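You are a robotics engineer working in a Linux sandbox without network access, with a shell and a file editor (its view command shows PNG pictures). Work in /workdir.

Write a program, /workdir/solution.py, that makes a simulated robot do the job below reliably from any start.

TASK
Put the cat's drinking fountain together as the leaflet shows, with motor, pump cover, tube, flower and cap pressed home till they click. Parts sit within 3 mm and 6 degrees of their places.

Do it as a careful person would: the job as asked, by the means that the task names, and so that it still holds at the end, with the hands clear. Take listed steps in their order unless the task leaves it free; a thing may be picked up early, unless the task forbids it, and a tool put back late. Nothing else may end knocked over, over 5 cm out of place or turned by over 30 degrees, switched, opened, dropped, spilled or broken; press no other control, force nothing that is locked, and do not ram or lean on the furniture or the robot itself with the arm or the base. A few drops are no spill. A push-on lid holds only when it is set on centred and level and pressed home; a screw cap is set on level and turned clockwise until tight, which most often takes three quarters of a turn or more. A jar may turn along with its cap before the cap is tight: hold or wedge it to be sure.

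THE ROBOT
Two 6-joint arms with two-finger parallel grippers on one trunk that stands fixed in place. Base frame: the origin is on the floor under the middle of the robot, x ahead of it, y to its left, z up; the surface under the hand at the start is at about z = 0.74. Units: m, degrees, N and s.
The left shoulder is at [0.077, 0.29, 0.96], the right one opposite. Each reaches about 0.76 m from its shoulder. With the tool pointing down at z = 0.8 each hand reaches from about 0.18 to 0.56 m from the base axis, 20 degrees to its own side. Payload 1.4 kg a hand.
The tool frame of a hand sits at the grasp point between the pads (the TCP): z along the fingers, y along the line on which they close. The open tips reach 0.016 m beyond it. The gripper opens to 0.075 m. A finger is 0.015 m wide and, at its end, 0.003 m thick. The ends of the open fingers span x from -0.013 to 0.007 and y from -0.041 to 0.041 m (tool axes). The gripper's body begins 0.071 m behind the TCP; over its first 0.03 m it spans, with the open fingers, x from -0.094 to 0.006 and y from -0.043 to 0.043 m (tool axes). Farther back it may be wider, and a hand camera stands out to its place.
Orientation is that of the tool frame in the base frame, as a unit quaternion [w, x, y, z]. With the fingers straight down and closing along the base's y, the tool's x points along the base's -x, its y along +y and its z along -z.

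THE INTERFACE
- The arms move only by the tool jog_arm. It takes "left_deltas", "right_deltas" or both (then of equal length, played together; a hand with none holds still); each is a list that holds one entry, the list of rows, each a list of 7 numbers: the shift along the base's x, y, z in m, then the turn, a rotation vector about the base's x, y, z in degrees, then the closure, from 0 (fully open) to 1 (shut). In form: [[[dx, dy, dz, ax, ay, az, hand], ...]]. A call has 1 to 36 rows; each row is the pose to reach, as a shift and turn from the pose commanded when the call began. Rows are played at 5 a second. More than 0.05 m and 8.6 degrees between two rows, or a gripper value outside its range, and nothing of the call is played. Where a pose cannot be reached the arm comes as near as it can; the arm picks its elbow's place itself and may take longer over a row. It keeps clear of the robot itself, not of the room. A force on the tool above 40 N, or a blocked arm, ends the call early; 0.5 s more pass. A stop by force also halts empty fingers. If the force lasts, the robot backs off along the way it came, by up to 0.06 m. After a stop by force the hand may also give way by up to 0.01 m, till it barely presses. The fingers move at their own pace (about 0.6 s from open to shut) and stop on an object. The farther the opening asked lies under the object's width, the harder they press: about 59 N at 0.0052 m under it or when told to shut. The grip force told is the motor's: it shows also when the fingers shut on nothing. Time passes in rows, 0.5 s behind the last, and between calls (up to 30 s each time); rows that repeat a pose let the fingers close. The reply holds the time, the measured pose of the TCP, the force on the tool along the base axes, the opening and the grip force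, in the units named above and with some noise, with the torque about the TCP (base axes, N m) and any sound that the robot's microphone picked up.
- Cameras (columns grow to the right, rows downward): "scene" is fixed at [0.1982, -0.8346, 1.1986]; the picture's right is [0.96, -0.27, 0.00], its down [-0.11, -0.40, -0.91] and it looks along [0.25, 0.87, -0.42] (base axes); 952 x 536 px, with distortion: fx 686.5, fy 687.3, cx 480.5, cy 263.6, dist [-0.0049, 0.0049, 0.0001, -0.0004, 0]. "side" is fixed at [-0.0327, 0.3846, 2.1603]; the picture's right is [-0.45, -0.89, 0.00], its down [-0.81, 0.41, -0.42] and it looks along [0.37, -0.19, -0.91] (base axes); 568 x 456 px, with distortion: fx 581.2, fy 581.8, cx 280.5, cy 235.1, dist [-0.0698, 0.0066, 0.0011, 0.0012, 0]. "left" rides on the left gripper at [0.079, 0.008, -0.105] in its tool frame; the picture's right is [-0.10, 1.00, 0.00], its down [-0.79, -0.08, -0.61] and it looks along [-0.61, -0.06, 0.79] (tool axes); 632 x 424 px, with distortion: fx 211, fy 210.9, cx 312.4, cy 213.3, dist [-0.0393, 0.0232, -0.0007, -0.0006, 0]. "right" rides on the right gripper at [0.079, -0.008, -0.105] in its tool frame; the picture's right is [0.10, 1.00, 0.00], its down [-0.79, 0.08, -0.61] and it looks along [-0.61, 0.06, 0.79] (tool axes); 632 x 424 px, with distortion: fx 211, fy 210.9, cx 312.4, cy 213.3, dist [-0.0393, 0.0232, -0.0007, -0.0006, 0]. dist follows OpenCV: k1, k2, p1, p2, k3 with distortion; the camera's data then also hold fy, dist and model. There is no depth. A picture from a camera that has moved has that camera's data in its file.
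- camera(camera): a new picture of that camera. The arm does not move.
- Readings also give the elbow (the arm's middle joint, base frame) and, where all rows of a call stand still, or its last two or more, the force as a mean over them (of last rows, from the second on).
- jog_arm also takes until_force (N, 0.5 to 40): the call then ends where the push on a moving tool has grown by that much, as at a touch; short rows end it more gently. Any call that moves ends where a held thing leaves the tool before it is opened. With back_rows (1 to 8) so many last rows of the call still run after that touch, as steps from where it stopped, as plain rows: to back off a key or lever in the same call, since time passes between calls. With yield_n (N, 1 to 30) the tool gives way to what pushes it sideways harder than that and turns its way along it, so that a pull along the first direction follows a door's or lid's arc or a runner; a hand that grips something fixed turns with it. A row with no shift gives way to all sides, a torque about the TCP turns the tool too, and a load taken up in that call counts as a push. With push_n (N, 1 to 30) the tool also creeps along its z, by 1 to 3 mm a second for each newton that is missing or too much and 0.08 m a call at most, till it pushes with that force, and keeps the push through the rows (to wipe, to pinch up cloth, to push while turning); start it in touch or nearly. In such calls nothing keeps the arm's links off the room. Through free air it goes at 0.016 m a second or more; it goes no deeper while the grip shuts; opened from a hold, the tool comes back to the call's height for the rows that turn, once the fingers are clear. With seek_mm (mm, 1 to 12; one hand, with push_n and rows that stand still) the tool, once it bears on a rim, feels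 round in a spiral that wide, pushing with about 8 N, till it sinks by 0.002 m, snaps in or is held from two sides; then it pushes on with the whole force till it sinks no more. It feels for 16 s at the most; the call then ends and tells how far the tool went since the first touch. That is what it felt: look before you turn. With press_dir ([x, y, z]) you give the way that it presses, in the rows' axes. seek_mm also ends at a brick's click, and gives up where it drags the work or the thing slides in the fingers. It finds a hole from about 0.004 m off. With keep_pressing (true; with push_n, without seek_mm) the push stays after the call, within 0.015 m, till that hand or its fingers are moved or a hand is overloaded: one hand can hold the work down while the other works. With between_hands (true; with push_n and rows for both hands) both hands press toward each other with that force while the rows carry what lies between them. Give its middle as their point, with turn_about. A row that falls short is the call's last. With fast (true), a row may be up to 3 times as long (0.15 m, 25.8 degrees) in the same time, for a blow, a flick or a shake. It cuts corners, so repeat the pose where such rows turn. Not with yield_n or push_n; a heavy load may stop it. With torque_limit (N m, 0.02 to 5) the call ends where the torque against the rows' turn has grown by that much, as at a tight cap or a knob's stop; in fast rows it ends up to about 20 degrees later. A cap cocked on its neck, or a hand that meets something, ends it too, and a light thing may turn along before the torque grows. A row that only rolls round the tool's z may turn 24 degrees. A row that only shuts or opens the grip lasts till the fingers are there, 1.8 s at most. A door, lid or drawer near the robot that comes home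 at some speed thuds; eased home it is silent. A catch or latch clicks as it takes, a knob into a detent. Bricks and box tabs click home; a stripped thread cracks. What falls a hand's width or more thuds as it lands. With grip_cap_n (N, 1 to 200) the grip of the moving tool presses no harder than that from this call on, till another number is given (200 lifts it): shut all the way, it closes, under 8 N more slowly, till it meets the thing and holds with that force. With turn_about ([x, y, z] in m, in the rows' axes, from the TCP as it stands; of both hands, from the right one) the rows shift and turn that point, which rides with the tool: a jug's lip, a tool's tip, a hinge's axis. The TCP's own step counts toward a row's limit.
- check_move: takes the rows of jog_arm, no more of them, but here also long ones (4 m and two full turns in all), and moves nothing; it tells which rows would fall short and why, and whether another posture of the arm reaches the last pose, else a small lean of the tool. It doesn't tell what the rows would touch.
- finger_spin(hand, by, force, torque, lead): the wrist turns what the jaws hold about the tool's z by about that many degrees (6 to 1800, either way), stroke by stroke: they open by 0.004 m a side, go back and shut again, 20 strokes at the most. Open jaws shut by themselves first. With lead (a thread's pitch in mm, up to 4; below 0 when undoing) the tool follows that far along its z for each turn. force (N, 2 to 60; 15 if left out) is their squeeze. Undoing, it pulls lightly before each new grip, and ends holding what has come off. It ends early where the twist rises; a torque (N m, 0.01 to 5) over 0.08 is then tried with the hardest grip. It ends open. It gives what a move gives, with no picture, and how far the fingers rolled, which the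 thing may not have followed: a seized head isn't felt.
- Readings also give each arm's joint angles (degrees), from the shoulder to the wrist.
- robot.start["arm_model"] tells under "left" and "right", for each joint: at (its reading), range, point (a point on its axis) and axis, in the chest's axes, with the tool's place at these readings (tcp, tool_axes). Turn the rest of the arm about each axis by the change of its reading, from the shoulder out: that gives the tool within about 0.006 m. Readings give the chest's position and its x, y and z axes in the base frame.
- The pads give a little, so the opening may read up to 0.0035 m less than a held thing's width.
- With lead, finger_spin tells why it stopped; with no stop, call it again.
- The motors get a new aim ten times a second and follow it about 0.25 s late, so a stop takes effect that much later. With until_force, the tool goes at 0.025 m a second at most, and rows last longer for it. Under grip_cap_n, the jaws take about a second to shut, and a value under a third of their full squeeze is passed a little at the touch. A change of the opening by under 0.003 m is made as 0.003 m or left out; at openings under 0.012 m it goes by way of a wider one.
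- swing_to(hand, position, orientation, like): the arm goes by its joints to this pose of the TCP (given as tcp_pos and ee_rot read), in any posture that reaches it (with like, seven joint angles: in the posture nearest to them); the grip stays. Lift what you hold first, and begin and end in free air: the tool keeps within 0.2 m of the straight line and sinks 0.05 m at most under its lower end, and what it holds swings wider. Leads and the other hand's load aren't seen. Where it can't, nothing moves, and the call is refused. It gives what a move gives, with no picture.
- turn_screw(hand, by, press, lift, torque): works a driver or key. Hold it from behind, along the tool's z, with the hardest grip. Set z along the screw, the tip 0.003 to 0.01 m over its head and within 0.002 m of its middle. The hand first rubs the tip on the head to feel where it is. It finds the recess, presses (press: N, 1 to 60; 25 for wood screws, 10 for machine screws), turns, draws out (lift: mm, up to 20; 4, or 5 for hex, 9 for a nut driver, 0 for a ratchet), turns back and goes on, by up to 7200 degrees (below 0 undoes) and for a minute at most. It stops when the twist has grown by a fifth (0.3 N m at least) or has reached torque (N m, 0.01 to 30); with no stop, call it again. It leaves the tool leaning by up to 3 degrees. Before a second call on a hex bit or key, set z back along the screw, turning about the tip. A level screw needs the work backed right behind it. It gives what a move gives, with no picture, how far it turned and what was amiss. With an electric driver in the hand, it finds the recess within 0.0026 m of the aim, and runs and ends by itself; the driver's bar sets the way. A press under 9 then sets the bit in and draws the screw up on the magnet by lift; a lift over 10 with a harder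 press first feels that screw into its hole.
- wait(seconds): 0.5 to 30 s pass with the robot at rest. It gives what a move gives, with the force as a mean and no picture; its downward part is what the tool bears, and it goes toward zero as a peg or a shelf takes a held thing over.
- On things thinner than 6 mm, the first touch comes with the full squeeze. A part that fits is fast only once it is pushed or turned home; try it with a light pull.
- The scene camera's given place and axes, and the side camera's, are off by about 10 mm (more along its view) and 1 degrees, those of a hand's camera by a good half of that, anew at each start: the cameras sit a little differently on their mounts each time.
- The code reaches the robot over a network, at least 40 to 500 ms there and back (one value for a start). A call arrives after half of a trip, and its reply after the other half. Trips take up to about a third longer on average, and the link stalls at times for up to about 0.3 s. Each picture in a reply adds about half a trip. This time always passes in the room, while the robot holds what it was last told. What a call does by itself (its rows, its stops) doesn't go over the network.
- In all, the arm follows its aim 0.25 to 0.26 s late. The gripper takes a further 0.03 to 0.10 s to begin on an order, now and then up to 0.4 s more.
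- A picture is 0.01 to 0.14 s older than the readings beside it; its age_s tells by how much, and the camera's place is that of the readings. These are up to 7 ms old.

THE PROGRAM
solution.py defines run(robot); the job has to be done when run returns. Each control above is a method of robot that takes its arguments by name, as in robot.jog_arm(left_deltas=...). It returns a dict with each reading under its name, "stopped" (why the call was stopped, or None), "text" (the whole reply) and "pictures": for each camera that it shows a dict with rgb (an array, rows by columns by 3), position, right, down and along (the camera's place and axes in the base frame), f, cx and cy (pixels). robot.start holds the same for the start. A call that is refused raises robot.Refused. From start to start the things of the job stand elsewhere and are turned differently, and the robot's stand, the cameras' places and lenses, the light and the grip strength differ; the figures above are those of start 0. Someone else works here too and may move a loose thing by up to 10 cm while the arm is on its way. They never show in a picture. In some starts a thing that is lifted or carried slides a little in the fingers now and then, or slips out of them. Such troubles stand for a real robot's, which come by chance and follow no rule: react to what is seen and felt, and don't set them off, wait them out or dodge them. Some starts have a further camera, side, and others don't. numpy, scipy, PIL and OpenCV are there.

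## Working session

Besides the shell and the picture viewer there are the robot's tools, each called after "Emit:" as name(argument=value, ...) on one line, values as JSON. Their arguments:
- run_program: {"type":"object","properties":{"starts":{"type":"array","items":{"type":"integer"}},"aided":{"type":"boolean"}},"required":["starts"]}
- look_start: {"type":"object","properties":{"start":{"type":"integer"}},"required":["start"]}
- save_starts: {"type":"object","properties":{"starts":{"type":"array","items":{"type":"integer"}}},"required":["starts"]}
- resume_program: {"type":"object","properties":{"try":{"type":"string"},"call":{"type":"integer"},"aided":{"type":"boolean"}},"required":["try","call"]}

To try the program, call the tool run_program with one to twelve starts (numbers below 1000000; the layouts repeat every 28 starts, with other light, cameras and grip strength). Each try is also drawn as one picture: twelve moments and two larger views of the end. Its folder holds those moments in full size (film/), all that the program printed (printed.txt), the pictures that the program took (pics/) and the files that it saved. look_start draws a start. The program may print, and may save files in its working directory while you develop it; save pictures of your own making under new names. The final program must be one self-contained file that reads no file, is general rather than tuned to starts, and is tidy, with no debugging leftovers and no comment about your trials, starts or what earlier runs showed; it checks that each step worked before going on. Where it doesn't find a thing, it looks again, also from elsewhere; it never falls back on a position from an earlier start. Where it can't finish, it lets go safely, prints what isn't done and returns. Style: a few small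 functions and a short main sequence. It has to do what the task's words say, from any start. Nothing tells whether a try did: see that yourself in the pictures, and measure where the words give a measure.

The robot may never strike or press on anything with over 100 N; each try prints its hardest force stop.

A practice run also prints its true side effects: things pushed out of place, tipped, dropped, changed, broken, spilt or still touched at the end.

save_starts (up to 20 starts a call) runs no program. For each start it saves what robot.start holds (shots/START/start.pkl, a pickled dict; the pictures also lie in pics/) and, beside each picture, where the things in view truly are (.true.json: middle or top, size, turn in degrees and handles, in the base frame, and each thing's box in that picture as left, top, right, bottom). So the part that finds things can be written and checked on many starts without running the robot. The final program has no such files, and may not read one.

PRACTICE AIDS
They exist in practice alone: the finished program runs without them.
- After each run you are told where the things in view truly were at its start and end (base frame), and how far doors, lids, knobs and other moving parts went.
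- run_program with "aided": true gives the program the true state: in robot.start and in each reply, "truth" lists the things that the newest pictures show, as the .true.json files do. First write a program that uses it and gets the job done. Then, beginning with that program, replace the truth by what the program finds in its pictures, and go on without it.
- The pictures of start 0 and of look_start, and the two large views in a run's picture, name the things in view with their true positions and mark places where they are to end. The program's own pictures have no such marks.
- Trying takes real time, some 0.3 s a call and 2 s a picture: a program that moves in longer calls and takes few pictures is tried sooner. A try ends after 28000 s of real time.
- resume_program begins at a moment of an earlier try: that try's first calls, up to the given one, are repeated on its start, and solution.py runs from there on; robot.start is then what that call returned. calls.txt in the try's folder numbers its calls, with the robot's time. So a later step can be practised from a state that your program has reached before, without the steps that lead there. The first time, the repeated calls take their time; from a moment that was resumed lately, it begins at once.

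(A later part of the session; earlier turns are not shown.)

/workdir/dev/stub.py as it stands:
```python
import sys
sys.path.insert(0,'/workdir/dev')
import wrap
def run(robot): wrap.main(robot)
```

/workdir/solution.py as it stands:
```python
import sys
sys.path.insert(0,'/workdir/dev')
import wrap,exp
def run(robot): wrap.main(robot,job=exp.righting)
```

```bash
cd /workdir/dev; sed -n 900,1440p fountain.py
```

```text
        for pose in poses:
            start, step = rows[-1], step_between(rows[-1], self.tool_at(self.joints_for(pose)))
            count = int(max(norm(step[:3]) / pace, norm(step[3:]) / 7)) + 1
            rows += [stepped(start, step * k / count) for k in range(1, count + 1)]
        rows += rows[-1:] * rest
        for first in range(0, len(rows) - 1, 36):
            steps = [step_between(rows[first], row) / [1000, 1000, 1000, 1, 1, 1] for row in rows[first + 1:first + 37]]
            deltas = [[*step.tolist(), 1 - self.opening / WIDEST] for step in steps]
            try:
                self.reply = self.listen(self.robot.jog_arm(**{self.hand + '_deltas': [deltas]}, **options))
            except self.robot.Refused as refusal:
                raise Trouble(f'a move of the {self.hand} arm was refused') from refusal
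            if self.reply['stopped'] or 'meet the other arm' in self.reply['text']:
                self.lag, self.bracing = np.zeros(3), np.zeros(6)
                raise Trouble(f'the {self.hand} arm was stopped')
        self.lag = self.lag + (rows[-1] - self.reading)[:3, 3]

    def nudge(self, step, pace=10.0):
        self.move([stepped(self.tool, np.r_[step, 0, 0, 0][:6])], pace)

    def bear(self, down, push):
        """Goes down by a step, with the soft wrist braced against a push: it would give way, and shove sideways."""
        joints, before = self.joints_for(self.tool), self.bracing
        levers = np.degrees(((self.pose_for(joints + np.eye(6)) - self.tool) @ shift(z=TIP))[:, 2, 3]) / 1000
        self.bracing = -WRIST_GIVE * max(push, 0) * levers * [0, 0, 0, 1, 1, 0]
        self.move([raised(self.pose_for(joints + self.bracing - before), -down)], 3)

    def relax(self):
        """Stops pushing sideways."""
        if norm(self.lag[:2]) > 4:
            self.nudge(-self.lag * [1, 1, 0])

    def rise(self, by):
        self.move([self.within_reach(raised(self.tool, by))], 8)

    def off(self, pose):
        """How far the tool is from a pose; height and turns count less."""
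        return norm(step_between(self.tool, pose) * [1, 1, .4, .4, .4, .4])

    def steer(self, pose, within=1.5):
        """Goes to a pose in free air, and makes up for how far the soft joints fall short."""
        for _ in range(5):
            if self.off(pose) < within:
                return
            self.nudge(step_between(self.tool, pose) * [1, 1, 1, .8, .8, .8])
            if self.push > 14 or norm(self.lag[:2]) > 8:
                self.relax()
                raise Blocked(f'the {self.hand} hand met something')
        if self.off(pose) > within + 3:
            raise Trouble(f'the {self.hand} hand does not get there')

    def set_fingers(self, opening, **options):
        self.opening = float(np.clip(opening, 0, WIDEST))
        self.move([], rest=6, **options)

# ---------------------------------------------------------------- surveying the table

def spot_of(sighting, error):
    """Where a sighted thing's middle lies in the plane, if the arm's readings have this error."""
    thing, view = sighting.thing, sighting.view
    tool = view.arm.truly(view.reading, error)
    eye, middle = apply(tool @ inv(view.tool), np.array([view.eye, thing.middle]))
    return at_level(eye, middle, Thing(thing.kind, resting(thing.kind, thing.tilt)).middle[2])[:2]


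def agree(one, other, within):
    axis = 2 if one.lying else 0
    turned_alike = one.pose[:3, axis] @ other.pose[:3, axis] > .9 or not (one.lying or one.kind is BASIN)
    return (one.kind is other.kind and one.tilt == other.tilt and turned_alike
            and norm(one.middle - other.middle) < within)


def choose(found, wanted, within=14, taken=(), least=.1):
    """The wanted kinds' most likely things, each as its best sightings from the different views."""
    groups, ranked = [], sorted(found, key=lambda other: other.quality)
    for seed in found:
        alike = [other for other in ranked if agree(seed.thing, other.thing, within)]
        groups.append(sorted({other.view: other for other in alike}.values(), key=lambda other: -other.quality))
    wanted, taken, chosen = list(wanted), list(taken), []
    for group in sorted(groups, key=lambda group: -sum(sighting.quality ** 2 for sighting in group)):
        thing = group[0].thing
        if thing.kind in wanted and apart(thing, taken) and sum(sighting.quality ** 2 for sighting in group) > least:
            wanted.remove(thing.kind)
            taken.append(thing)
            chosen.append(group)
    return chosen


def calibrate(arms, views):
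    """Finds the arms' errors roughly, as those that put each part in one place from all views."""
    marks = (SLEEVE, FLOAT, CARTRIDGE, CAP, FLOWER, MOTOR, COVER, HOLDER, DISH)
    found = [sighting for view in views for sighting in sightings(view, marks)]
    groups = choose([sighting for sighting in found if sighting.quality > .3], marks, within=70)

    def misfit(values):
        errors = dict(zip(arms, values.reshape(2, 9) * ARM_DOUBT))
        spots = [np.array([spot_of(sighting, errors[sighting.view.arm]) for sighting in group]) for group in groups]
        drift = [step_between(view.reading, view.arm.truly(view.reading, errors[view.arm]))[:3] for view in views]
        return np.concatenate([(spot - spot.mean(0)).ravel() / 2.5 for spot in spots] + [values, np.ravel(drift) / 12])

    values = least_squares(misfit, np.zeros(18), loss='soft_l1', max_nfev=12).x
    for arm, error in zip(arms, values.reshape(2, 9) * ARM_DOUBT):
        arm.error, arm.error_spread = error, np.diag(ARM_DOUBT / 3) ** 2


def at_rest(thing, spot):
    """The pose in which a thing comes to rest on the table at this spot."""
    axis = thing.pose[:3, 2 if thing.lying else 0]
    return shift(*spot) @ turn('z', angle_of(axis[1], axis[0])) @ resting(thing.kind, thing.tilt)


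def settled(sighting):
    return at_rest(sighting.thing, spot_of(sighting, sighting.view.arm.error))


# ---------------------------------------------------------------- keeping clear

FINE = CELL / 2
BENCH = 172, 430, 892      # how far forward, sideways and up the robot keeps its hands off its own stand
FINGER_BACK = np.r_[FINGER_INNER, [(-60, 2, -34), (-80, 2, -46), (-96, 2, -54)]]


def along_line(corners, spacing):
    corners = np.array(corners, float)
    return np.concatenate([np.linspace(a, b, int(norm(b - a) / spacing) + 1, endpoint=False)
                           for a, b in zip(corners, corners[1:])] + [corners[-1:]])


@cache
def hand_points(opening):
    """Points all over the gripper, its camera and the camera's line of sight (tool axes)."""
    finger = np.concatenate([along_line(line, 9) for line in (FINGER_OUTER, FINGER_BACK, FINGER_BACK + [0, 4, 0],
                                                              [(6, 0, 10), (6, 0, -66)])])
    palm = lattice(np.linspace(-94, 6, 7), np.linspace(-46, 46, 6), [-66])
    wrist = np.r_[lattice([-78, -10], [-30, 30], [-110, -160, -200, -240]),
                  lattice([-140, -110], [-35, 0, 35], [-135, -195])]
    camera = unit(lattice([-1, 0, 1], [-1, 0, 1], [0, 1])) * [22, 30, 22] + [88, 0, -120]
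    lines = [along_line([(-10, 0, -113), (70, 0, -113)], 12), along_line([(16, 0, -35), (79, 0, -105)], 9)]
    return np.concatenate(both_fingers(finger, opening) + [palm, wrist, camera] + lines)


@cache
def skin_points(kind, spacing):
    """Points all over a part's outside."""
    pieces = []
    for solid in kind.solids:
        across, up = (np.linspace(low, high, int((high - low) / spacing) + 2)
                      for low, high in ((-solid.outer, solid.outer), (solid.low, solid.high)))
        points = lattice(across, across, up)
        out = spread(solid._replace(x=0, y=0), points)
        points[:, :2] *= (np.clip(out, solid.inner, solid.outer) / (out + 1e-9))[:, None]
        skin = (out > solid.outer - spacing) | (out >= solid.inner - spacing) & np.isin(points[:, 2], up[[0, -1]])
        pieces.append(points[skin] + [solid.x, solid.y, 0])
    return np.concatenate(pieces)


def cells_of(points):
    index = np.floor((points[..., :2] - GRID[0, 0, :2]) / FINE + 1).astype(int)
    return np.clip(index[..., 0], 0, 2 * len(GRID) - 1), np.clip(index[..., 1], 0, 2 * len(GRID[0]) - 1)


def disc(radius):
    return cv2.getStructuringElement(cv2.MORPH_ELLIPSE, (2 * round(radius / FINE) + 1,) * 2)


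def height_map(things):
    heights = np.zeros((2 * len(GRID), 2 * len(GRID[0])), np.float32)
    for thing in things:
        points = apply(thing.pose, skin_points(thing.kind, 1.4))
        np.maximum.at(heights, cells_of(points), np.float32(points[:, 2] - TABLE))
    return heights


def table_map(views, things):
    """Where the table is: the bare wood that the views show, and the things that stand on it."""
    wood = np.max([bare_wood(view, shades(view)) for view in views], 0)
    wood = np.kron(cv2.blur(wood, (3, 3)), np.ones((2, 2))) > .6
    table = cv2.morphologyEx(np.uint8(wood | (cv2.dilate(height_map(things), disc(8)) > 0)), cv2.MORPH_CLOSE, disc(22))
    patches, _ = ndimage.label(ndimage.binary_fill_holes(cv2.morphologyEx(table, cv2.MORPH_OPEN, disc(14))))
    return patches == np.bincount(patches[patches > 0], minlength=2).argmax()


def room_map(table):
    """The heights of what may stand round the table: all behind and beside it is taken for a wall."""
    before = np.cumsum(table[::-1], 0)[::-1] > 0
    return np.float32(np.clip(8 * (FINE * ndimage.distance_transform_edt(~before) - 6), 0, 600))


def over_bench(points, margin):
    """How far points have to rise to be clear of the robot's stand."""
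    near = (points[..., 0] < BENCH[0] + margin) & (abs(points[..., 1]) < BENCH[1] + margin)
    return near * (BENCH[2] + margin - points[..., 2])


class Ground:
    """The heights over the table of what a hand has to keep clear of."""

    def __init__(self, things, room):
        heights, self.room, self.near_room = height_map(things), room, cv2.dilate(room, disc(30))
        self.grown = cache(lambda margin: cv2.dilate(heights, disc(margin)))

    def crowding(self, points):
        """A cost for each set of points: the higher, the nearer they come to something."""
        cells, above = cells_of(points), points[..., 2] - TABLE
        limits = ((self.grown(2), 1, 25), (self.grown(6), 2, 1), (self.grown(12), 3, .3), (self.room, -9, 2))
        cost = sum(weight * np.sqrt((heights[cells] + spare > above).sum(-1)) for heights, spare, weight in limits)
        return np.where(over_bench(points, 0).max(-1) > 0, np.inf, cost)

    def closeness(self, points):
        """A cost for each set of points that comes within a finger's width of something."""
        return 7 * np.sqrt((self.grown(16)[cells_of(points)] + TABLE > points[..., 2]).sum(-1))

    def intrusion(self, points):
        """How deep each set of points comes into what may stand round the table, or near it."""
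        return (self.near_room[cells_of(points)] + TABLE - points[..., 2]).max(-1).clip(0)

    def lift(self, points):
        """How far each set of points has to rise to pass well over everything."""
        needed = np.maximum(self.grown(24)[cells_of(points)] + 20, 55)
        return np.maximum(needed + TABLE - points[..., 2], over_bench(points, 5)).max(-1).clip(0)


# ---------------------------------------------------------------- what is known of the workplace

def overall(matches):
    count = sum(match.count for match in matches.values())
    return Match(count, sum(match.count * match.share for match in matches.values()) / max(count, 1))


class Workplace:
    """The arms, the table and the parts on it, kept up to date with each picture."""

    def __init__(self, robot):
        self.arms = [Arm(robot, 'left'), Arm(robot, 'right')]
        self.fountain = []          # the basin, then the parts that sit in it
        self.loose = []
        self.lost = []              # things that are not where they were
        self.seen = []              # the things that the last picture showed where they are taken to be
        self.site = np.zeros(3)     # where the basin was last found to stand well
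        self.full_presses = 0       # how often the newest part that clicks was pressed with the full force
        self.table = height_map([]) > 0
        self.room = height_map([])

    @property
    def things(self):
        return self.fountain + self.loose

    @property
    def basin(self):
        return self.fountain[0]

    @property
    def clicks_due(self):
        return sum(thing.kind.clicks for thing in self.fountain) - sum(arm.clicks for arm in self.arms)

    def other(self, arm):
        return self.arms[arm is self.arms[0]]

    def nearest(self, point):
        return min(self.arms, key=lambda arm: arm.distance(point))

    def ground(self, without=None):
        return Ground([thing for thing in self.things + self.lost if thing is not without], self.room)

    def look(self, arm, pushed=False):
        view = arm.view()
        if arm.held:
            if arm.width < arm.held.kind.width - 6:
                raise Trouble(f'the {arm.held.kind.name} has slipped')
            self.match_held(view, pushed)
        if arm.held and self.other(arm).post == 'watching':
            view = self.watch(arm, view)
        else:
            self.match(view)
        if arm.held:
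            arm.held.pose = arm.tool @ arm.grip
        return view

    def match_held(self, view, pushed):
        """Finds how the held part lies in the fingers. A push may swivel it there; its distance hardly shows."""
        arm, thing = view.arm, view.arm.held
        frame, closing = view.tool @ shift(z=PAD), view.tool[:3, 1]
        axis = unit(np.cross(np.cross(closing, (view.tool @ arm.grip)[:3, 2]), closing))
        frame[:3, :3] = np.c_[np.cross(closing, axis), closing, axis]

        def fitted(swivel, doubt=(.5, 1.4, .7, 2, 2)):
            thing.pose = frame @ turn('y', swivel) @ inv(frame) @ view.tool @ arm.grip
            body = Body([thing], frame, (1 if thing.kind.square else .04, *doubt))
            return fit(view, [body], self.things)[thing].share, thing.pose

        share, pose = fitted(0)
        others = [fitted(swivel) for swivel in (-5, 5) if pushed or share < .55]
        others += [fitted(0, (.5, 4, 1, 8, 4))] if share < .55 else []
        thing.pose = max([(max(share + (.08 if pushed else .2), .6), pose)] + others, key=lambda entry: entry[0])[1]
        arm.grip = inv(view.tool) @ thing.pose

    def watch(self, arm, own_view):
        """Finds a held part from the other hand, for it hides the fountain from its own."""
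        thing, view, lift = arm.held, self.other(arm).view(), 4
        view.blank_out(arm.tool, arm.width)
        self.match(view)
        if thing.kind is DISH and thing.pose[2, 3] < TABLE + DISH.home + 14:
            # How far the tube stands out of the dish's collar tells the dish's height.
            tube = Thing(TUBE, shift(*thing.pose[:2, 3], TABLE + TUBE.home))
            if fit(own_view, [on_table(tube, .7, 4, 0, 0)], [tube, thing])[tube].share > .5:
                thing.pose, lift = raised(thing.pose, TABLE + TUBE.home - tube.pose[2, 3]), .1
        if fit(view, [on_table(thing, 4, lift, 1, 1.5)], self.things)[thing].share > .45 or lift < 1:
            arm.learn(arm.reading, thing.pose @ inv(arm.grip))
        return view

    def match(self, view):
        """Finds where the tool is among the things, and looks for those that are not in their places."""
        held = [arm.held for arm in self.arms]
        near = [[thing] for thing in self.loose if thing not in held and norm(thing.middle - view.eye) < 450]
        tool, poses, doubt = view.tool, [thing.pose for thing in self.things], view.arm.doubt(view.reading)
        doubt *= view.arm.post != 'watching'
        groups, missed, self.seen = [group for group in [self.fountain] + near if group], [], []
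        while groups:
            bodies = [on_table(group[0], 2.5, spin=1.5)._replace(things=group) for group in groups]
            matches = fit(view, bodies, self.things, doubt)
            matches = [overall({thing: matches[thing] for thing in group}) for group in groups]
            poor = [count > 0 and share < .45 for count, share in matches]
            if not any(poor):
                self.seen = [thing for group, match in zip(groups, matches) if match.count >= 12 for thing in group]
                view.arm.learn(view.reading, view.tool)
                break
            missed += [group for group, match, bad in zip(groups, matches, poor) if bad and match.count >= 20]
            groups = [group for group, bad in zip(groups, poor) if not bad]
            view.tool = tool
            for thing, pose in zip(self.things, poses):
                thing.pose = pose
        for group in missed:
            if self.follow(view, group):
                self.seen += group
            else:
                group[0].misses += 1
                if group[0].misses > 3:
                    self.lose(group[0])
        for thing in self.seen:
            thing.misses = 0

    def follow(self, view, group):
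        """Looks for a thing that may have been moved: a large one by its outline, a small one by its colour."""
        thing, poses = group[0], [member.pose for member in group]
        if thing.kind.square:
            for doubt in (10, 44):
                match = overall(fit(view, [on_table(thing, doubt, spin=3)._replace(things=group)], self.things))
                if match.count > 150 and match.share > .6:
                    return True
                for member, pose in zip(group, poses):
                    member.pose = pose
            return False
        found = [sighting for sighting in sightings(view, [thing.kind]) if sighting.quality > .45
                 and norm(sighting.thing.middle - thing.middle) < 130 and sighting.thing.tilt == thing.tilt]
        for best, *_ in choose(found, [thing.kind], taken=[other for other in self.things if other is not thing]):
            thing.pose = settled(best)
        return thing.pose is not poses[0]

    def lose(self, thing):
        """Takes it that a thing is not where it was."""
        thing.misses = 4
        self.loose = [other for other in self.loose if other is not thing]
        self.lost = [other for other in self.lost if other is not thing] + [thing]

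    def missing(self):
        kinds = [BASIN] + STEPS
        for thing in self.things:
            kinds.remove(thing.kind)
        return kinds

    def complete(self):
        return not self.missing() and self.basin.misses < 4

    def take_in(self, found, least=.1, doubtful=False):
        """Adds the missing things that the sightings show."""
        for best, *_ in choose(found, self.missing(), taken=self.things, least=least):
            thing = Thing(best.thing.kind, settled(best), doubtful=doubtful and best.thing.kind.tumbles)
            (self.fountain if thing.kind is BASIN else self.loose).append(thing)


# ---------------------------------------------------------------- planning

HOP = 3.0       # the cost of setting a part down on the way and gripping it anew
TAKE, LEAVE = 16, 10    # how much wider than a part the fingers open to take it, and to leave it in its seat


def grasp_at(height, lean):
    """The tool's pose in a part's frame when it has this lean and its fingertips are at this height."""
    tip = 5 * np.cos(np.radians(lean)) + 6 * abs(np.sin(np.radians(lean)))
    return shift(z=height + tip) @ pointing(0, lean) @ shift(z=-PAD)


def grasps_for(thing):
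    """The tool's poses in a part's frame from which it can be taken. One that is upside down is taken from its foot."""
    kind = thing.kind
    leans = range(-120, 121, 5) if thing.lying else range(0 if kind.square else -50, 51, 5)
    if thing.upturned:
        return np.array([shift(z=kind.height) @ turn('x', 180) @ grasp_at(kind.under, lean) for lean in leans])
    return np.array([turn('z', spin) @ grasp_at(kind.grip, lean)
                     for lean in leans for spin in range(0, 90 if kind.square else 1, 15)])


def opening_for(kind, grasp):
    """How wide the fingers open round a part on the table. From its foot's side they pass its widest place."""
    return TAKE + (2 * kind.radius if grasp[2, 2] > .5 else kind.width)


def spins_for(kind):
    """The turns about its axis that leave a part as it is."""
    return turn('z', np.arange(0, 360, 90 if kind.square else 15))


def strain(arm, tools, ground, opening, rise, seat=False, most=25):
    """How awkward the tool's poses are to come down to from rise mm higher; endless where they cannot be had."""
    cost = np.full(len(tools), np.inf)
    leeway = np.minimum(arm.leeway(tools), arm.leeway(raised(tools, rise)))
    fine = leeway > 0
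    tools, hand = tools[fine], np.float32(hand_points(min(opening, WIDEST)))
    lean, wrist = angle_of(-tools[:, 2, 0], -tools[:, 2, 2]), arm.joints_for(tools)[:, 4:] - [90, 0]
    points, steep = apply(np.float32(tools), hand), (abs(lean - 10) > 32) & (not seat)
    cost[fine] = (ground.crowding(points) + steep * ground.closeness(points[:, hand[:, 2] < -45])
                  + ((lean - 8) / (14 if seat else 45)) ** 2 + ((wrist / [60, 140]) ** 2).sum(1)
                  + 2 * np.maximum(1 - leeway[fine] / 25, 0) ** 2)
    return np.where(cost < most, cost, np.inf)


def strain_at(arm, kind, places, grasps, ground, seat=False, most=25):
    """The same for each place, each grasp of a part there and each spin, if the fingers point down and close level."""
    holds = spins_for(kind) @ grasps[:, None]
    upward = np.einsum('pi,gsij->jpgs', places[:, 2, :3], holds[..., :3, 1:3])
    slant = np.where(places[:, 2, 2] > .6, .15, .55)[:, None, None]
    place, grasp, spin = fine = np.nonzero((abs(upward[0]) < slant) & (upward[1] < -.5))
    opening, rise = (LEAVE, max(kind.mouth + 12, 85) - kind.home) if seat else (TAKE, 20)
    cost = np.full(upward.shape[1:], np.inf)
    tools = raised(places[place] @ holds[grasp, spin], kind.drop * seat)
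    cost[fine] = strain(arm, tools, ground, kind.width + opening, rise, seat, most)
    return cost


def free_places(work, thing, ground, tilts, barred=False):
    """Poses in which a part can rest on the table with one of these tilts, clear of the edge and of all else."""
    kind, skin, found = thing.kind, skin_points(thing.kind, 10), []
    spots = GRID[::7, ::7].reshape(-1, 3) * [1, 1, 0]
    spots = spots[np.min([arm.distance(spots) for arm in work.arms], 0) < 580]
    for tilt in sorted(tilts):
        lying = 0 < tilt < 180
        free = cv2.erode(np.uint8(work.table), disc(36 if kind.tumbles and tilt > 45 else 16)) > 0
        free &= (ground.grown(12) == 0) & ~np.asarray(barred)
        open_spots = spots[free[cells_of(spots)]]
        for heading in range(0, 360, 30) if lying else range(0, 90 if kind.square else 1, 15):
            places = shifted(np.tile(turn('z', heading) @ resting(kind, tilt), (len(open_spots), 1, 1)), open_spots)
            places = places[free[cells_of(apply(places, skin))].all(-1)]
            places = places[np.argsort(norm(places[:, :3, 3] - (work.basin.middle + thing.middle) / 2, axis=1))]
            found.append(places[:120:4] if lying else places[:100 if kind.square else 200])
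    return np.concatenate(found)


def free_seats(work, kind):
    """The seats for a part that are still empty, in the basin's frame."""
    seats = [shift(x, y, kind.home) for x, y in kind.seats]
    taken = [(inv(work.basin.pose) @ thing.pose)[:3, 3] for thing in work.fountain if thing.kind is kind]
    return np.array([seat for seat in seats if all(norm(seat[:3, 3] - spot) > 10 for spot in taken)])


def stations(work, thing, ground, barred):
    """Poses on the table for a part that is to leave a barred area, or else to be turned nearer to upright.

    A hand low over the table turns by a right angle at most. So a part that is upside down is first laid
    on its side, and a part may be let go askew, to settle by itself.
    """
    if barred is not None:
        return free_places(work, thing, ground, {thing.tilt, 0}, barred)
    if thing.upturned:
        return raised(free_places(work, thing, ground, (76, 84) if thing.kind is FLOWER else (90, 102)), 8)
    return free_places(work, thing, ground, (0, thing.kind.steady))


Move = namedtuple('Move', 'arm grasp place is_seat')


def next_move(work, thing, barred=None):
    """The first move on the easiest way for a part to its seat or its next station.

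    The way may lead over places on the table where the part is gripped anew or by the other hand.
    """
    kind, ground, grasps = thing.kind, work.ground(thing), grasps_for(thing)

    def costs(places, seat=False):
        return np.stack([strain_at(arm, kind, places, grasps, ground, seat) for arm in work.arms], 1)

    here, tools = costs(thing.pose[None])[0], thing.pose @ spins_for(kind) @ grasps[:, None]
    for arm, tool in thing.failed:
        here[work.arms.index(arm)] += 4 * (np.einsum('gsij,ij->gs', tools[..., :3, :3], tool[:3, :3]) > 2.8)
    if to_seat := barred is None and (thing.tilt == 0 or kind is TUBE):
        goals = free_seats(work, kind)
        at_goals = costs(work.basin.pose @ goals, True).min(-1)
    else:
        goals = stations(work, thing, ground, barred)
        at_goals = costs(goals).min(-1)
        at_goals += at_goals.min((1, 2), keepdims=True, initial=np.inf) + 2.5 * (goals[:, 2:3, 2:3] < .999)
    onward = direct = at_goals.min(0, initial=np.inf)
    if (here.min(-1) + direct).min() >= here.min() + direct.min() + HOP:
        stops = free_places(work, thing, ground, {thing.tilt, 0} if to_seat else {thing.tilt})
        at_stops = costs(stops).min(-1)
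        for _ in range(2):
            via = at_stops + (at_stops + onward).min((1, 2), keepdims=True, initial=np.inf) + HOP
            onward = np.minimum(direct, via.min(0, initial=np.inf))
    total = here + onward[..., None]
    if np.isinf(total.min()):
        return None
    hand, grasp, spin = np.unravel_index(total.argmin(), total.shape)
    arrives = direct[hand, grasp] <= onward[hand, grasp]
    place = goals[at_goals[:, hand, grasp].argmin()] if arrives else stops[via[:, hand, grasp].argmin()]
    return Move(work.arms[hand], spins_for(kind)[spin] @ grasps[grasp], place, arrives and to_seat)


def spun_to_suit(work, arm, places, seat=False):
    """Which of the places suits the part as it lies in the fingers, and turned how."""
    kind = arm.held.kind
    cost = strain_at(arm, kind, places, inv(arm.grip)[None], work.ground(arm.held), seat, 120)[:, 0]
    if np.isinf(cost.min(initial=np.inf)):
        raise Trouble(f'the {kind.name} lies badly in the fingers')
    place, spin = np.unravel_index(cost.argmin(), cost.shape)
    return places[place] @ spins_for(kind)[spin]


def swept(thing, by, margin):
    """The part of the table that a thing passes over when it is shifted, with a margin."""
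    points = apply(thing.pose, skin_points(thing.kind, 10))
    area = outline_mask(height_map([]).shape, [np.c_[cells_of(np.r_[points, points + by])[::-1]]])
    return cv2.dilate(area, disc(margin)) > 0


def in_the_way(work, area):
    return [thing for thing in work.loose if area[cells_of(apply(thing.pose, skin_points(thing.kind, 10)))].any()]


def hindrance(work, basin):
    """How awkward a fountain in this place makes it to take the farthest parts, and to get at the seats by its wall."""
    ground = Ground([basin] + [Thing(kind, raised(basin.pose, kind.home)) for kind in (SLEEVE, TUBE)], work.room)
    far = [thing for thing in work.loose if work.nearest(thing.middle).distance(thing.middle) > 530 and not thing.lying]
```

```bash
cd /workdir/dev; sed -n 1440,2022p fountain.py
```

```text
    far = [thing for thing in work.loose if work.nearest(thing.middle).distance(thing.middle) > 530 and not thing.lying]
    seated = [Thing(kind, basin.pose @ shift(*kind.seats[0], kind.home)) for kind in (CARTRIDGE, FLOAT)]
    return sum(min(60 if thing in seated else 15,
                   *(strain_at(arm, thing.kind, thing.pose[None], grasps_for(thing), ground, thing in seated).min()
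                     for arm in work.arms)) for thing in far + seated)


def basin_shift(work):
    """The shift of the basin that brings it well within reach and disturbs the fewest parts."""
    def effort(by):
        left, right = (arm.distance(work.basin.middle + by) for arm in work.arms)
        reach = (.12 * max(min(left, right) - 510, 0) + np.interp(left, (510, 545, 590), (0, 1.5, 7))
                 + np.interp(right, (530, 570, 610), (0, 1.5, 6)))
        if not by.any():
            return reach
        if not work.table[cells_of(apply(shifted(work.basin.pose, by), lattice([-88, 88], [-88, 88], [0])))].all():
            return np.inf
        aside = in_the_way(work, swept(work.basin, by, 14))
        return reach + 1.5 + norm(by) / 70 + sum(1 + 5 * thing.kind.square for thing in aside)

    shifts = lattice(np.arange(-150, 1, 10.0), np.arange(-120, 121, 20.0), [0])
    best, least = np.zeros(3), np.inf
    for cost, by in sorted(((effort(by), by) for by in shifts), key=lambda option: option[0]):
        if cost < least and (cost := cost + hindrance(work, Thing(BASIN, shifted(work.basin.pose, by)))) < least:
            best, least = by, cost
    return best


def wall_grasp(work, by):
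    """The arm and the grasp of the basin's wall with which it is best shifted."""
    grasps = np.array([turn('z', wall) @ shift(along, side * 77.6) @ grasp_at(BASIN.grip, lean)
                       for wall in range(0, 360, 90) for side in (-1, 1) for along in range(-45, 46, 15)
                       for lean in range(0, 41, 5)])
    tools, ground = work.basin.pose @ grasps, work.ground(work.basin)
    cost = np.array([strain(arm, tools, ground, 30, 35) + strain(arm, shifted(tools, by), ground, 30, 35)
                     for arm in work.arms])
    if np.isinf(cost.min()):
        raise Trouble('the basin is out of reach')
    hand, grasp = np.unravel_index(cost.argmin(), cost.shape)
    return work.arms[hand], grasps[grasp]


def dragging_grasp(work, arm, thing):
    """The pose of the shut fingers, in a far part's frame, from which they come down on its top or behind its rim."""
    top = apply(thing.pose, skin_points(thing.kind, 10))[:, 2].max()
    spot = shift(*thing.middle[:2], top + 6) @ turn('z', arm.heading(thing.middle))
    if thing.kind.square:
        spot = spot @ shift(-58 / abs((inv(thing.pose) @ spot)[:2, 0]).max())
    tools = np.array([spot @ pointing(0, lean) @ turn('z', roll) @ shift(z=-TIP)
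                      for lean in range(20, 66, 5) for roll in (-90, 90)])
    cost = strain(arm, tools, work.ground(thing), 0, 20)
    if np.isinf(cost.min()):
        work.lose(thing)
        raise Trouble(f'the {thing.kind.name} is out of reach')
    return inv(thing.pose) @ tools[cost.argmin()]


def pressing_grasp(work, thing):
    """The arm, the tool's pose in a seated part's frame and the opening with which fingertips best press on it."""
    ground = work.ground(thing)
    for height, opening in thing.kind.faces:
        grasps = np.concatenate([spins_for(thing.kind) @ grasp_at(height + 2, lean) for lean in range(0, 46, 5)])
        cost = np.array([sum(strain(arm, thing.pose @ grasps, ground, opening + wider, 30, True) for wider in (0, 8))
                         for arm in work.arms])
        if np.isfinite(cost.min()):
            hand, grasp = np.unravel_index(cost.argmin(), cost.shape)
            return work.arms[hand], raised(grasps[grasp], 4), opening
    raise Trouble(f'the {thing.kind.name} is out of reach')


# ---------------------------------------------------------------- moving about

# Poses from which a hand looks at the table: bearing outward, distance from the arm's base, height, lean.
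PARKING = (25, 270, 970, 0)
FIRST_TOUR = [PARKING, (-5, 310, 950, 5), (-35, 340, 950, 5), (-30, 490, 970, 22), (-3, 490, 970, 22),
              (22, 470, 970, 22)]
SECOND_TOUR = [(10, 520, 930, 25), (-15, 520, 930, 25), (-40, 500, 950, 22), (-22, 400, 940, 10), (10, 400, 920, 10),
               (15, 230, 930, -5), (-40, 250, 930, -5)]


def lookout(arm, bearing, distance, height, lean):
    return shift(*arm.base[:2]) @ turn('z', arm.side * bearing) @ shift(distance, 0, height) @ pointing(0, lean)


def lookouts_at(work, spots):
    return [(arm, lookout(arm, *spot)) for arm in work.arms for spot in spots]


def lookouts_round(work, point):
    """Three lookouts, for the nearer arm, round a point."""
    arm = work.nearest(point)
    lean = np.clip((arm.distance(point) - 400) / 8, 0, 25)
    distance = np.clip(arm.distance(point) - 5 * lean, 260, 520)
    return [(arm, lookout(arm, np.clip(arm.side * arm.heading(point) + aside, -45, 30), distance, 940, lean))
            for aside in (0, 12, -12)]


def lookouts_close_to(work, point):
    """Three lookouts, for the nearer arm, that show a point closely and from different sides."""
    arm, leans = work.nearest(point), np.arange(45, -1, -5)
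    for roll in (0, 60, -60):
        tools = shift(*point) @ pointing(arm.heading(point), leans) @ turn('z', roll) @ shift(25, 0, -80)
        yield arm, tools[strain(arm, tools, work.ground(), WIDEST, 20, most=np.inf).argmin()]


def way_to(arm, goal, ground, points, inward):
    """Poses that lead over everything to above the goal. The arm swings as at the nearer end, drawn in by a share."""
    ends = arm.within_reach(np.array([arm.tool, goal]))
    joints, parked = arm.joints_for(ends), arm.joints_for(lookout(arm, *PARKING))
    posture = (1 - inward) * joints[arm.distance(ends[:, :3, 3]).argmin()] + inward * parked
    corners = [joints[0], *(np.r_[end[0], posture[1:4], end[4:]] for end in joints), joints[1]]
    way = arm.pose_for(along_line(np.array(corners) * [2, 1.5, 1, 1, 1, 1], 7) / [2, 1.5, 1, 1, 1, 1])
    for _ in range(2):
        heights = way[:, 2, 3] + ground.lift(apply(way, points))
        way[:, 2, 3] = np.minimum(np.maximum.accumulate(heights), np.maximum.accumulate(heights[::-1])[::-1])
        way = arm.within_reach(way)
    return way


def travel(work, arm, goal, post=None):
    """Goes to above the goal, by the way that keeps best off what stands round the table."""
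    ground, points = work.ground(arm.held), np.r_[hand_points(WIDEST), hand_points(0)]
    if arm.held:
        points = np.r_[points, apply(arm.grip, skin_points(arm.held.kind, 10))]
    ways = [way_to(arm, goal, ground, points, inward) for inward in (0, .15, .3, .5)]
    way = min(ways, key=lambda way: ground.intrusion(apply(way, points)).max())
    arm.post = None
    arm.move([way[0], way[0], *way])
    arm.post, arm.lag = post, np.zeros(3)


def park(work, arm):
    if arm.post != 'parked':
        travel(work, arm, lookout(arm, *PARKING), 'parked')


def go(work, arm, goal):
    """Goes to above the goal, with the other arm out of the way."""
    if work.other(arm).post == 'watching':
        park(work, arm)
    park(work, work.other(arm))
    travel(work, arm, goal)


def come_to_watch(work, arm, busy):
    """Brings a free hand to where it sees the fountain from above and aside, clear of the other hand's poses there."""
    middle, others = work.basin.middle, apply(busy, hand_points(WIDEST)).reshape(-1, 3)
    posts = [shift(*middle[:2]) @ turn('z', arm.heading(middle)) @ shift(-back, aside * arm.side, 985) @ pointing(0, 15)
             for back, aside in sorted(product(range(60, 221, 20), (165, 185, 205)), key=sum)]
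    arm.opening = WIDEST
    go(work, arm, max(posts, key=lambda post: min(cdist(apply(post, hand_points(WIDEST)), others).min(), 60)))
    arm.move([], rest=4)
    for _ in range(2):
        work.look(arm)
    if norm(work.basin.middle - middle) > 15:
        raise Moved('the basin has been moved')
    arm.post = 'watching'


def tour(work, lookouts):
    """Yields a view from each lookout, with the fingers wide open."""
    for arm, pose in lookouts:
        go(work, arm, pose)
        if arm.opening < WIDEST:
            arm.set_fingers(WIDEST)
        yield arm.view()


def survey(work):
    """Finds the table and the parts on it."""
    views = list(tour(work, lookouts_at(work, FIRST_TOUR)))
    for view in views:
        view.mount = view.arm.mount
    calibrate(work.arms, views)
    for view in views:
        view.tool = view.arm.truly(view.reading)
    work.take_in([sighting for view in views for sighting in sightings(view, work.missing())])
    for view in views:
        view.tool = view.arm.truly(view.reading)
        work.match(view)
    work.table = table_map(views, work.things)
    work.room = room_map(work.table)


def search(work):
    """Looks for the things that are missing: where they were last, then all over the table."""
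    near = [spot for thing in work.lost for spot in lookouts_round(work, thing.middle)]
    area = work.table & np.any([swept(thing, 0, 100) for thing in work.lost] or [work.table], 0)
    found, views = [], tour(work, near + lookouts_at(work, SECOND_TOUR + FIRST_TOUR))
    while not work.complete() and (view := next(views, None)):
        work.match(view)
        found += sightings(view, work.missing()) + guesses(view, work.missing(), work.things, area)
        work.take_in(found, least=.5, doubtful=True)
    work.take_in(found, doubtful=True)
    work.lost = []


def examine(work, thing):
    """Finds from close by which way up a part lies that may have fallen."""
    found, nearby = [], swept(thing, 0, 70)
    work.lose(thing)
    for view in tour(work, lookouts_close_to(work, thing.middle)):
        work.match(view)
        found += guesses(view, [thing.kind], work.things, nearby)
    if chosen := choose(found, [thing.kind], taken=work.things, least=.3):
        thing.pose = settled(chosen[0][0])
    elif thing.tilt > 0:
        raise Trouble(f'the {thing.kind.name} is not where it was')
    thing.doubtful, thing.misses = False, 0
    work.lost.remove(thing)
    work.loose.append(thing)


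# ---------------------------------------------------------------- taking and leaving parts

# Where a part is tried on its seat, one after the other: along the camera's line of sight and across it.
ASIDE = ((0, 0), (-1.8, 0), (1.8, 0), (0, 1.5), (0, -1.5), (-3.8, 0), (3.8, 0), (0, 0))


def home_in(work, arm, goal, within, looks):
    """Steers and looks by turns, till a picture shows the tool at its goal: the joints have play."""
    for _ in range(looks):
        arm.steer(arm.within_reach(goal()), .7 * within)
        work.look(arm)
        if arm.off(arm.within_reach(goal())) < within:
            break


def expect(work, thing):
    if thing not in work.seen:
        work.lose(work.basin if thing in work.fountain else thing)
        raise Trouble(f'the {thing.kind.name} is not where it was')


def close_in(work, arm, thing, grasp, opening):
    """Brings the open fingers round a thing, looking on the way down."""
    places, planned = {other: other.middle for other in work.things}, thing.pose

    def over(gap):
        if any(other not in work.things or norm(other.middle - place) > 15 for other, place in places.items()):
            raise Moved('something has been moved')
        if norm(step_between(planned, thing.pose)[3:]) > 20:
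            raise Moved(f'the {thing.kind.name} lies turned another way')
        return raised(thing.pose @ grasp, gap)

    go(work, arm, over(30))
    arm.set_fingers(opening)
    work.look(arm)
    home_in(work, arm, lambda: over(25), 2.5, 4)
    expect(work, thing)
    home_in(work, arm, lambda: over(0), 1.6, 3)


def pick(work, arm, thing, grasp):
    kind, opening = thing.kind, opening_for(thing.kind, grasp)
    close_in(work, arm, thing, grasp, opening)
    grip = inv(arm.tool) @ thing.pose
    arm.set_fingers(0, grip_cap_n=60 if kind.clicks or kind is CARTRIDGE else 45 if kind.square else 25)
    if not kind.width - 5.5 < arm.width < opening - TAKE + 2.5:
        arm.set_fingers(opening)
        raise Trouble(f'the fingers did not close on the {kind.name}')
    arm.held, arm.grip = thing, shifted(grip, [0, -apply(grip, np.array([0, 0, kind.grip + 7]))[1], 0])
    arm.rise(20)
    work.look(arm)


def foot_height(arm):
    """How high over the table the held part's foot is, or else the fingertips."""
    return (arm.tool @ (arm.grip if arm.held else shift(z=TIP)))[2, 3] - TABLE


def sink(arm, level, force):
    """Lowers the held part towards a level over the table, till it bears on something. The arm gives under a push."""
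    free = min(arm.push, 2)
    for _ in range(30):
        push = max(arm.push - free, 0)
        gap = foot_height(arm) + push / 5 - level
        if gap < -2.5 or push > (force if gap < 4 else max(force, 9)):
            break
        arm.bear(np.clip(gap / 2, 2.5, 7 if push < 3 else 3.5), push if push > 4 and arm.held else 0)


def unload(arm):
    """Takes the push off the hand."""
    for _ in range(4):
        if arm.push < 8:
            break
        arm.bear(-arm.push / 2.2, .3 * arm.push)
    if arm.push > 4 or arm.bracing.any():
        arm.bear(-max(arm.push, 0) / 1.8, 0)
    arm.relax()


def press(work, arm, more=0):
    """Pushes straight down till the fountain's parts have clicked, and so many more, or till it slides off."""
    lowest = foot_height(arm) - 12
    for _ in range(36):
        if work.clicks_due + more <= 0 or arm.push > 33 or foot_height(arm) + arm.push / 5 < lowest:
            break
        arm.bear(2.5, arm.push * (arm.push > 4))
    work.full_presses += arm.push > 33
    unload(arm)


def release(arm, opening):
    """Lets go of the part and draws the fingers up off it."""
    arm.set_fingers(opening)
    kind, arm.held = arm.held.kind, None
    arm.rise(kind.height - kind.grip + 12)


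def put_down(work, arm, places):
    """Stands the held part on the best of the places on the table."""
    thing, place = arm.held, spun_to_suit(work, arm, places)
    go(work, arm, raised(place, 25) @ inv(arm.grip))
    work.look(arm)
    for gap in (25, 6):
        home_in(work, arm, lambda: raised(place, gap) @ inv(arm.grip), 2.5, 2)
    sink(arm, place[2, 3] - TABLE, 3)
    thing.pose = shifted(place, (arm.tool @ arm.grip - place)[:3, 3])
    thing.pose = at_rest(thing, thing.middle[:2])
    unload(arm)
    release(arm, opening_for(thing.kind, arm.grip))
    work.look(arm)


def footing(arm, tool):
    """The grip that takes the held part for upright, with its lowest point for a foot, if the tool stood so."""
    thing = Thing(arm.held.kind, tool @ arm.grip)
    lowest = apply(thing.pose, skin_points(thing.kind, 10))[:, 2].min()
    return inv(tool) @ shift(*thing.middle[:2], lowest) @ turn('z', angle_of(thing.pose[1, 0], thing.pose[0, 0]))


def let_go(work, arm):
    """Sets down whatever the hand still holds, however that lies in the fingers; it is then to be found anew."""
    thing, ground = arm.held, work.ground(arm.held)
    arm.move([], rest=5)
    thing.pose = arm.tool @ arm.grip
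    if arm.holds:
        places, grips = free_places(work, thing, ground, [0]), [footing(arm, arm.tool), footing(arm, pointing(0, 10))]
        arm.grip = grips[np.isfinite(strain_at(arm, thing.kind, places, inv(grips), ground)).any((0, 2)).argmax()]
        thing.pose = spun_to_suit(work, arm, places)
        go(work, arm, raised(thing.pose, 30) @ inv(arm.grip))
        goal = raised(thing.pose, 20) @ inv(arm.grip)
        work.match(arm.view())
        arm.steer(arm.within_reach(goal), 3)
        sink(arm, -5, 4)
        unload(arm)
    work.lose(thing)
    release(arm, arm.width + TAKE)


def drag(work, arm, thing, way):
    """Bears on a part with the shut fingers and draws it nearer."""
    close_in(work, arm, thing, dragging_grasp(work, arm, thing), 0)
    start, level = arm.tool, 3 if thing.kind.square else foot_height(arm) - 10
    for _ in range(4):
        sink(arm, level, 7)
        arm.nudge(25 * way, 6)
    thing.pose = shifted(thing.pose, (arm.tool - start)[:3, 3] * [.7, .7, 0])
    arm.nudge(-arm.lag)
    arm.rise(70)
    work.look(arm)


def ease_toward(arm, goal):
    """Moves a wide part only a little toward its goal, and the dish toward its high side: it may lever the tube out."""
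    offset = (goal - arm.tool)[:3, 3] * [1, 1, 0]
    tilt = arm.held.pose[:3, 2] * [1, 1, 0] * (arm.held.kind is DISH)
    arm.steer(shifted(goal, 1.3 * unit(offset - 160 * tilt) - offset), .8)


def gap_left(thing, seat, eye):
    """How far a part is over its seat (a pose), with what its tilt adds on the high side.

    A picture hardly shows a round part's distance, so its height also counts as it would be on the seat's axis.
    """
    offset, sight = (thing.pose - seat)[:3, 3], eye - thing.middle
    if thing.kind.square:
        return offset[2] + thing.kind.radius * max(norm(thing.pose[2, :2]) - .014, 0)
    behind = max(-offset[:2] @ sight[:2], 0) * sight[2] / (sight[:2] @ sight[:2])
    return offset[2] + min(behind, 3) + min(thing.kind.radius, 20) * max(norm(thing.pose[2, :2]) - .035, 0)


def enter(work, arm, seat):
    """Lowers the held part into its seat (a pose in the basin's frame), trying a little aside where it catches."""
    kind = arm.held.kind
    depth = kind.mouth - kind.home

    def over(height):
        return work.basin.pose @ raised(seat, height) @ inv(arm.grip)

    if kind.square:
        come_to_watch(work, work.other(arm), np.array([over(height) for height in (0, depth / 2, depth + 15)]))
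    else:
        park(work, work.other(arm))
    travel(work, arm, over(depth + 15))
    sight = unit((work.look(arm).eye - arm.held.middle) * [1, 1, 0])
    home_in(work, arm, lambda: over(max(depth + 12, 82 - kind.home)), 2, 3)
    expect(work, work.basin)
    gap = depth + 1
    for attempt, aside in enumerate(np.dot(ASIDE, [sight, np.cross([0, 0, 1], sight)])):
        with suppress(Blocked):
            if kind.square and gap < depth - 20:
                ease_toward(arm, over(gap + 3))
            else:
                home_in(work, arm, lambda: shifted(over(gap + 3), aside * (kind.square or gap > depth - 4)), .8, 8)
        sink(arm, kind.home + kind.drop - 3 * kind.square, 13 if kind is CARTRIDGE else 6)
        unload(arm)
        eye = work.look(arm, pushed=True).eye
        gap = gap_left(arm.held, work.basin.pose @ seat, eye)
        if gap - kind.drop < min(depth - 2, kind.proud + .25 * attempt):
            return
        # Steered while it sticks on the tube, a part would lever the pump cover out.
        clear_by = max(depth + 1 - gap, 0) * (kind in (FLOWER, CAP))
        arm.rise(clear_by + 4)
        gap += clear_by
    raise Trouble(f'the {kind.name} does not go into its seat')


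def check_seat(work, arm):
    """Takes the newest part for loose again, unless it has clicked home or a picture shows it in its seat."""
    thing, view = work.fountain[-1], work.look(arm)
    seated = Thing(thing.kind, thing.pose)
    match = fit(view, [on_table(thing, 2, 2, 3, 1)], work.things)[thing]
    aside = norm(np.cross(thing.middle - seated.middle, unit(thing.middle - view.eye)))
    astray = match.count > 30 and (match.share < .35 or aside > 2.2 or thing.pose[2, 2] < np.cos(np.radians(5.5)))
    if astray and (work.clicks_due > 0 or not thing.kind.clicks):
        work.loose.append(work.fountain.pop())
    else:
        thing.pose = seated.pose


def insert(work, arm, seat):
    """Puts the held part in its seat and lets go. Those on the basin's floor are pressed home in the grip."""
    thing, kind = arm.held, arm.held.kind
    seat = inv(work.basin.pose) @ spun_to_suit(work, arm, work.basin.pose @ seat[None], True)
    enter(work, arm, seat)
    work.full_presses *= not kind.clicks
    if kind in (MOTOR, COVER):
        press(work, arm, 1)
    elif kind is CARTRIDGE:
        sink(arm, 2, 26)
        for twist in (5, -10, 5):
            arm.nudge([0, 0, 0, 0, 0, twist])
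        unload(arm)
    release(arm, kind.width + LEAVE)
    thing.pose = work.basin.pose @ seat
    work.loose.remove(thing)
    work.fountain.append(thing)
    check_seat(work, arm)


def press_on(work, thing):
    """Presses a seated part home with the fingertips: pressed in the grip, a tall one may lever a lower one out."""
    arm, grasp, opening = pressing_grasp(work, thing)
    close_in(work, arm, thing, grasp, opening + 8)
    arm.set_fingers(opening)
    press(work, arm)
    arm.rise(8)
    arm.set_fingers(opening + 8)
    arm.rise(thing.pose[2, 3] - TABLE + thing.kind.height + 20 - foot_height(arm))
    check_seat(work, arm)


# ---------------------------------------------------------------- the job

def carry(work, thing, barred=None):
    """Makes the next move with a part on its way to its seat, or out of a barred area."""
    move = next_move(work, thing, barred)
    if move is None:
        if barred is not None:
            raise Trouble(f'the {thing.kind.name} is in the way')
        return fetch(work, thing)
    thing.doubtful = thing.kind.tumbles and thing.tilt > 0
    try:
        pick(work, move.arm, thing, move.grasp)
    except Moved:
        raise
    except Trouble:
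        thing.failed += ((move.arm, thing.pose @ move.grasp),)
        raise
    if move.is_seat:
        insert(work, move.arm, move.place)
    else:
        put_down(work, move.arm, move.place[None])


def clear(work, thing, by, margin):
    """Carries the other parts out of the way along which a thing is to be shifted."""
    for _ in range(12):
        if others := [other for other in in_the_way(work, swept(thing, by, margin)) if other is not thing]:
            carry(work, others[0], swept(thing, by, margin + 14))


def fetch(work, thing):
    """Makes room in front of a part that cannot be taken, and drags it nearer if it still cannot."""
    arm = work.nearest(thing.middle)
    way = unit((arm.base - thing.middle) * [1, 1, 0])
    clear(work, thing, (110 if thing.kind.square else 230) * way, max(14, 60 - thing.kind.radius))
    if next_move(work, thing) is None:
        drag(work, arm, thing, way)


def slide_basin(work, by):
    arm, grasp = wall_grasp(work, by)
    close_in(work, arm, work.basin, grasp, 30)
    arm.set_fingers(0, grip_cap_n=40)
    start = arm.tool
    for _ in range(2):
        arm.nudge((by - (arm.tool - start)[:3, 3]) * [1, 1, 0], 8)
    arm.nudge(-.6 * arm.lag * [1, 1, 0])
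    for thing in work.fountain:
        thing.pose = shifted(thing.pose, (arm.tool - start)[:3, 3] * [1, 1, 0])
    arm.set_fingers(24)
    arm.rise(35)
    work.look(arm)
    expect(work, work.basin)


def set_basin(work):
    """Slides the basin to where the hands reach well into it, moving parts aside first."""
    by = basin_shift(work)
    if by.any():
        clear(work, work.basin, by, 14)
        slide_basin(work, by)
    work.site = work.basin.middle


def advance(work, step):
    """Does the next thing that is needed for a step of the leaflet."""
    kind = STEPS[step]
    if not work.table.any():
        survey(work)
    search(work)
    for thing in [thing for thing in work.loose if thing.doubtful]:
        examine(work, thing)
    things = [thing for thing in work.loose if thing.kind is kind]
    if BASIN in work.missing():
        raise Trouble('the basin is nowhere to be seen')
    if norm(work.basin.middle - work.site) > 30 and step <= STEPS.index(HOLDER):
        set_basin(work)
    elif len(work.fountain) > step + 1:
        press_on(work, [thing for thing in work.fountain if thing.kind.clicks][-1])
    elif things:
        carry(work, things[0])
    else:
        raise Trouble(f'the {kind.name} is nowhere to be seen')


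def free_hands(work):
    for arm in work.arms:
        if arm.held:
            let_go(work, arm)


def fit_part(work, step):
    """Tries till a step's part sits in the fountain and all has clicked, or goes no deeper. Tells whether it does."""
    for _ in range(20):
        try:
            free_hands(work)
            advance(work, step)
        except Trouble as trouble:
            print('Trying again:', trouble)
        if len(work.fountain) > step + 1 and (work.clicks_due <= 0 or work.full_presses >= 3):
            return True
    return False


def run(robot):
    work, done = Workplace(robot), 0
    while done < len(STEPS) and fit_part(work, done):
        done += 1
    with suppress(Trouble):
        free_hands(work)
        for arm in work.arms:
            park(work, arm)
    if STEPS[done:]:
        print('Not fitted:', ', '.join(kind.name for kind in STEPS[done:]))
    elif work.clicks_due > 0:
        print('All parts are fitted and pressed, but one click was not heard.')
    else:
        print('The fountain is put together.')
```

```bash
cd /workdir; cp dev/stub.py solution.py
```

```text
(no output)
```

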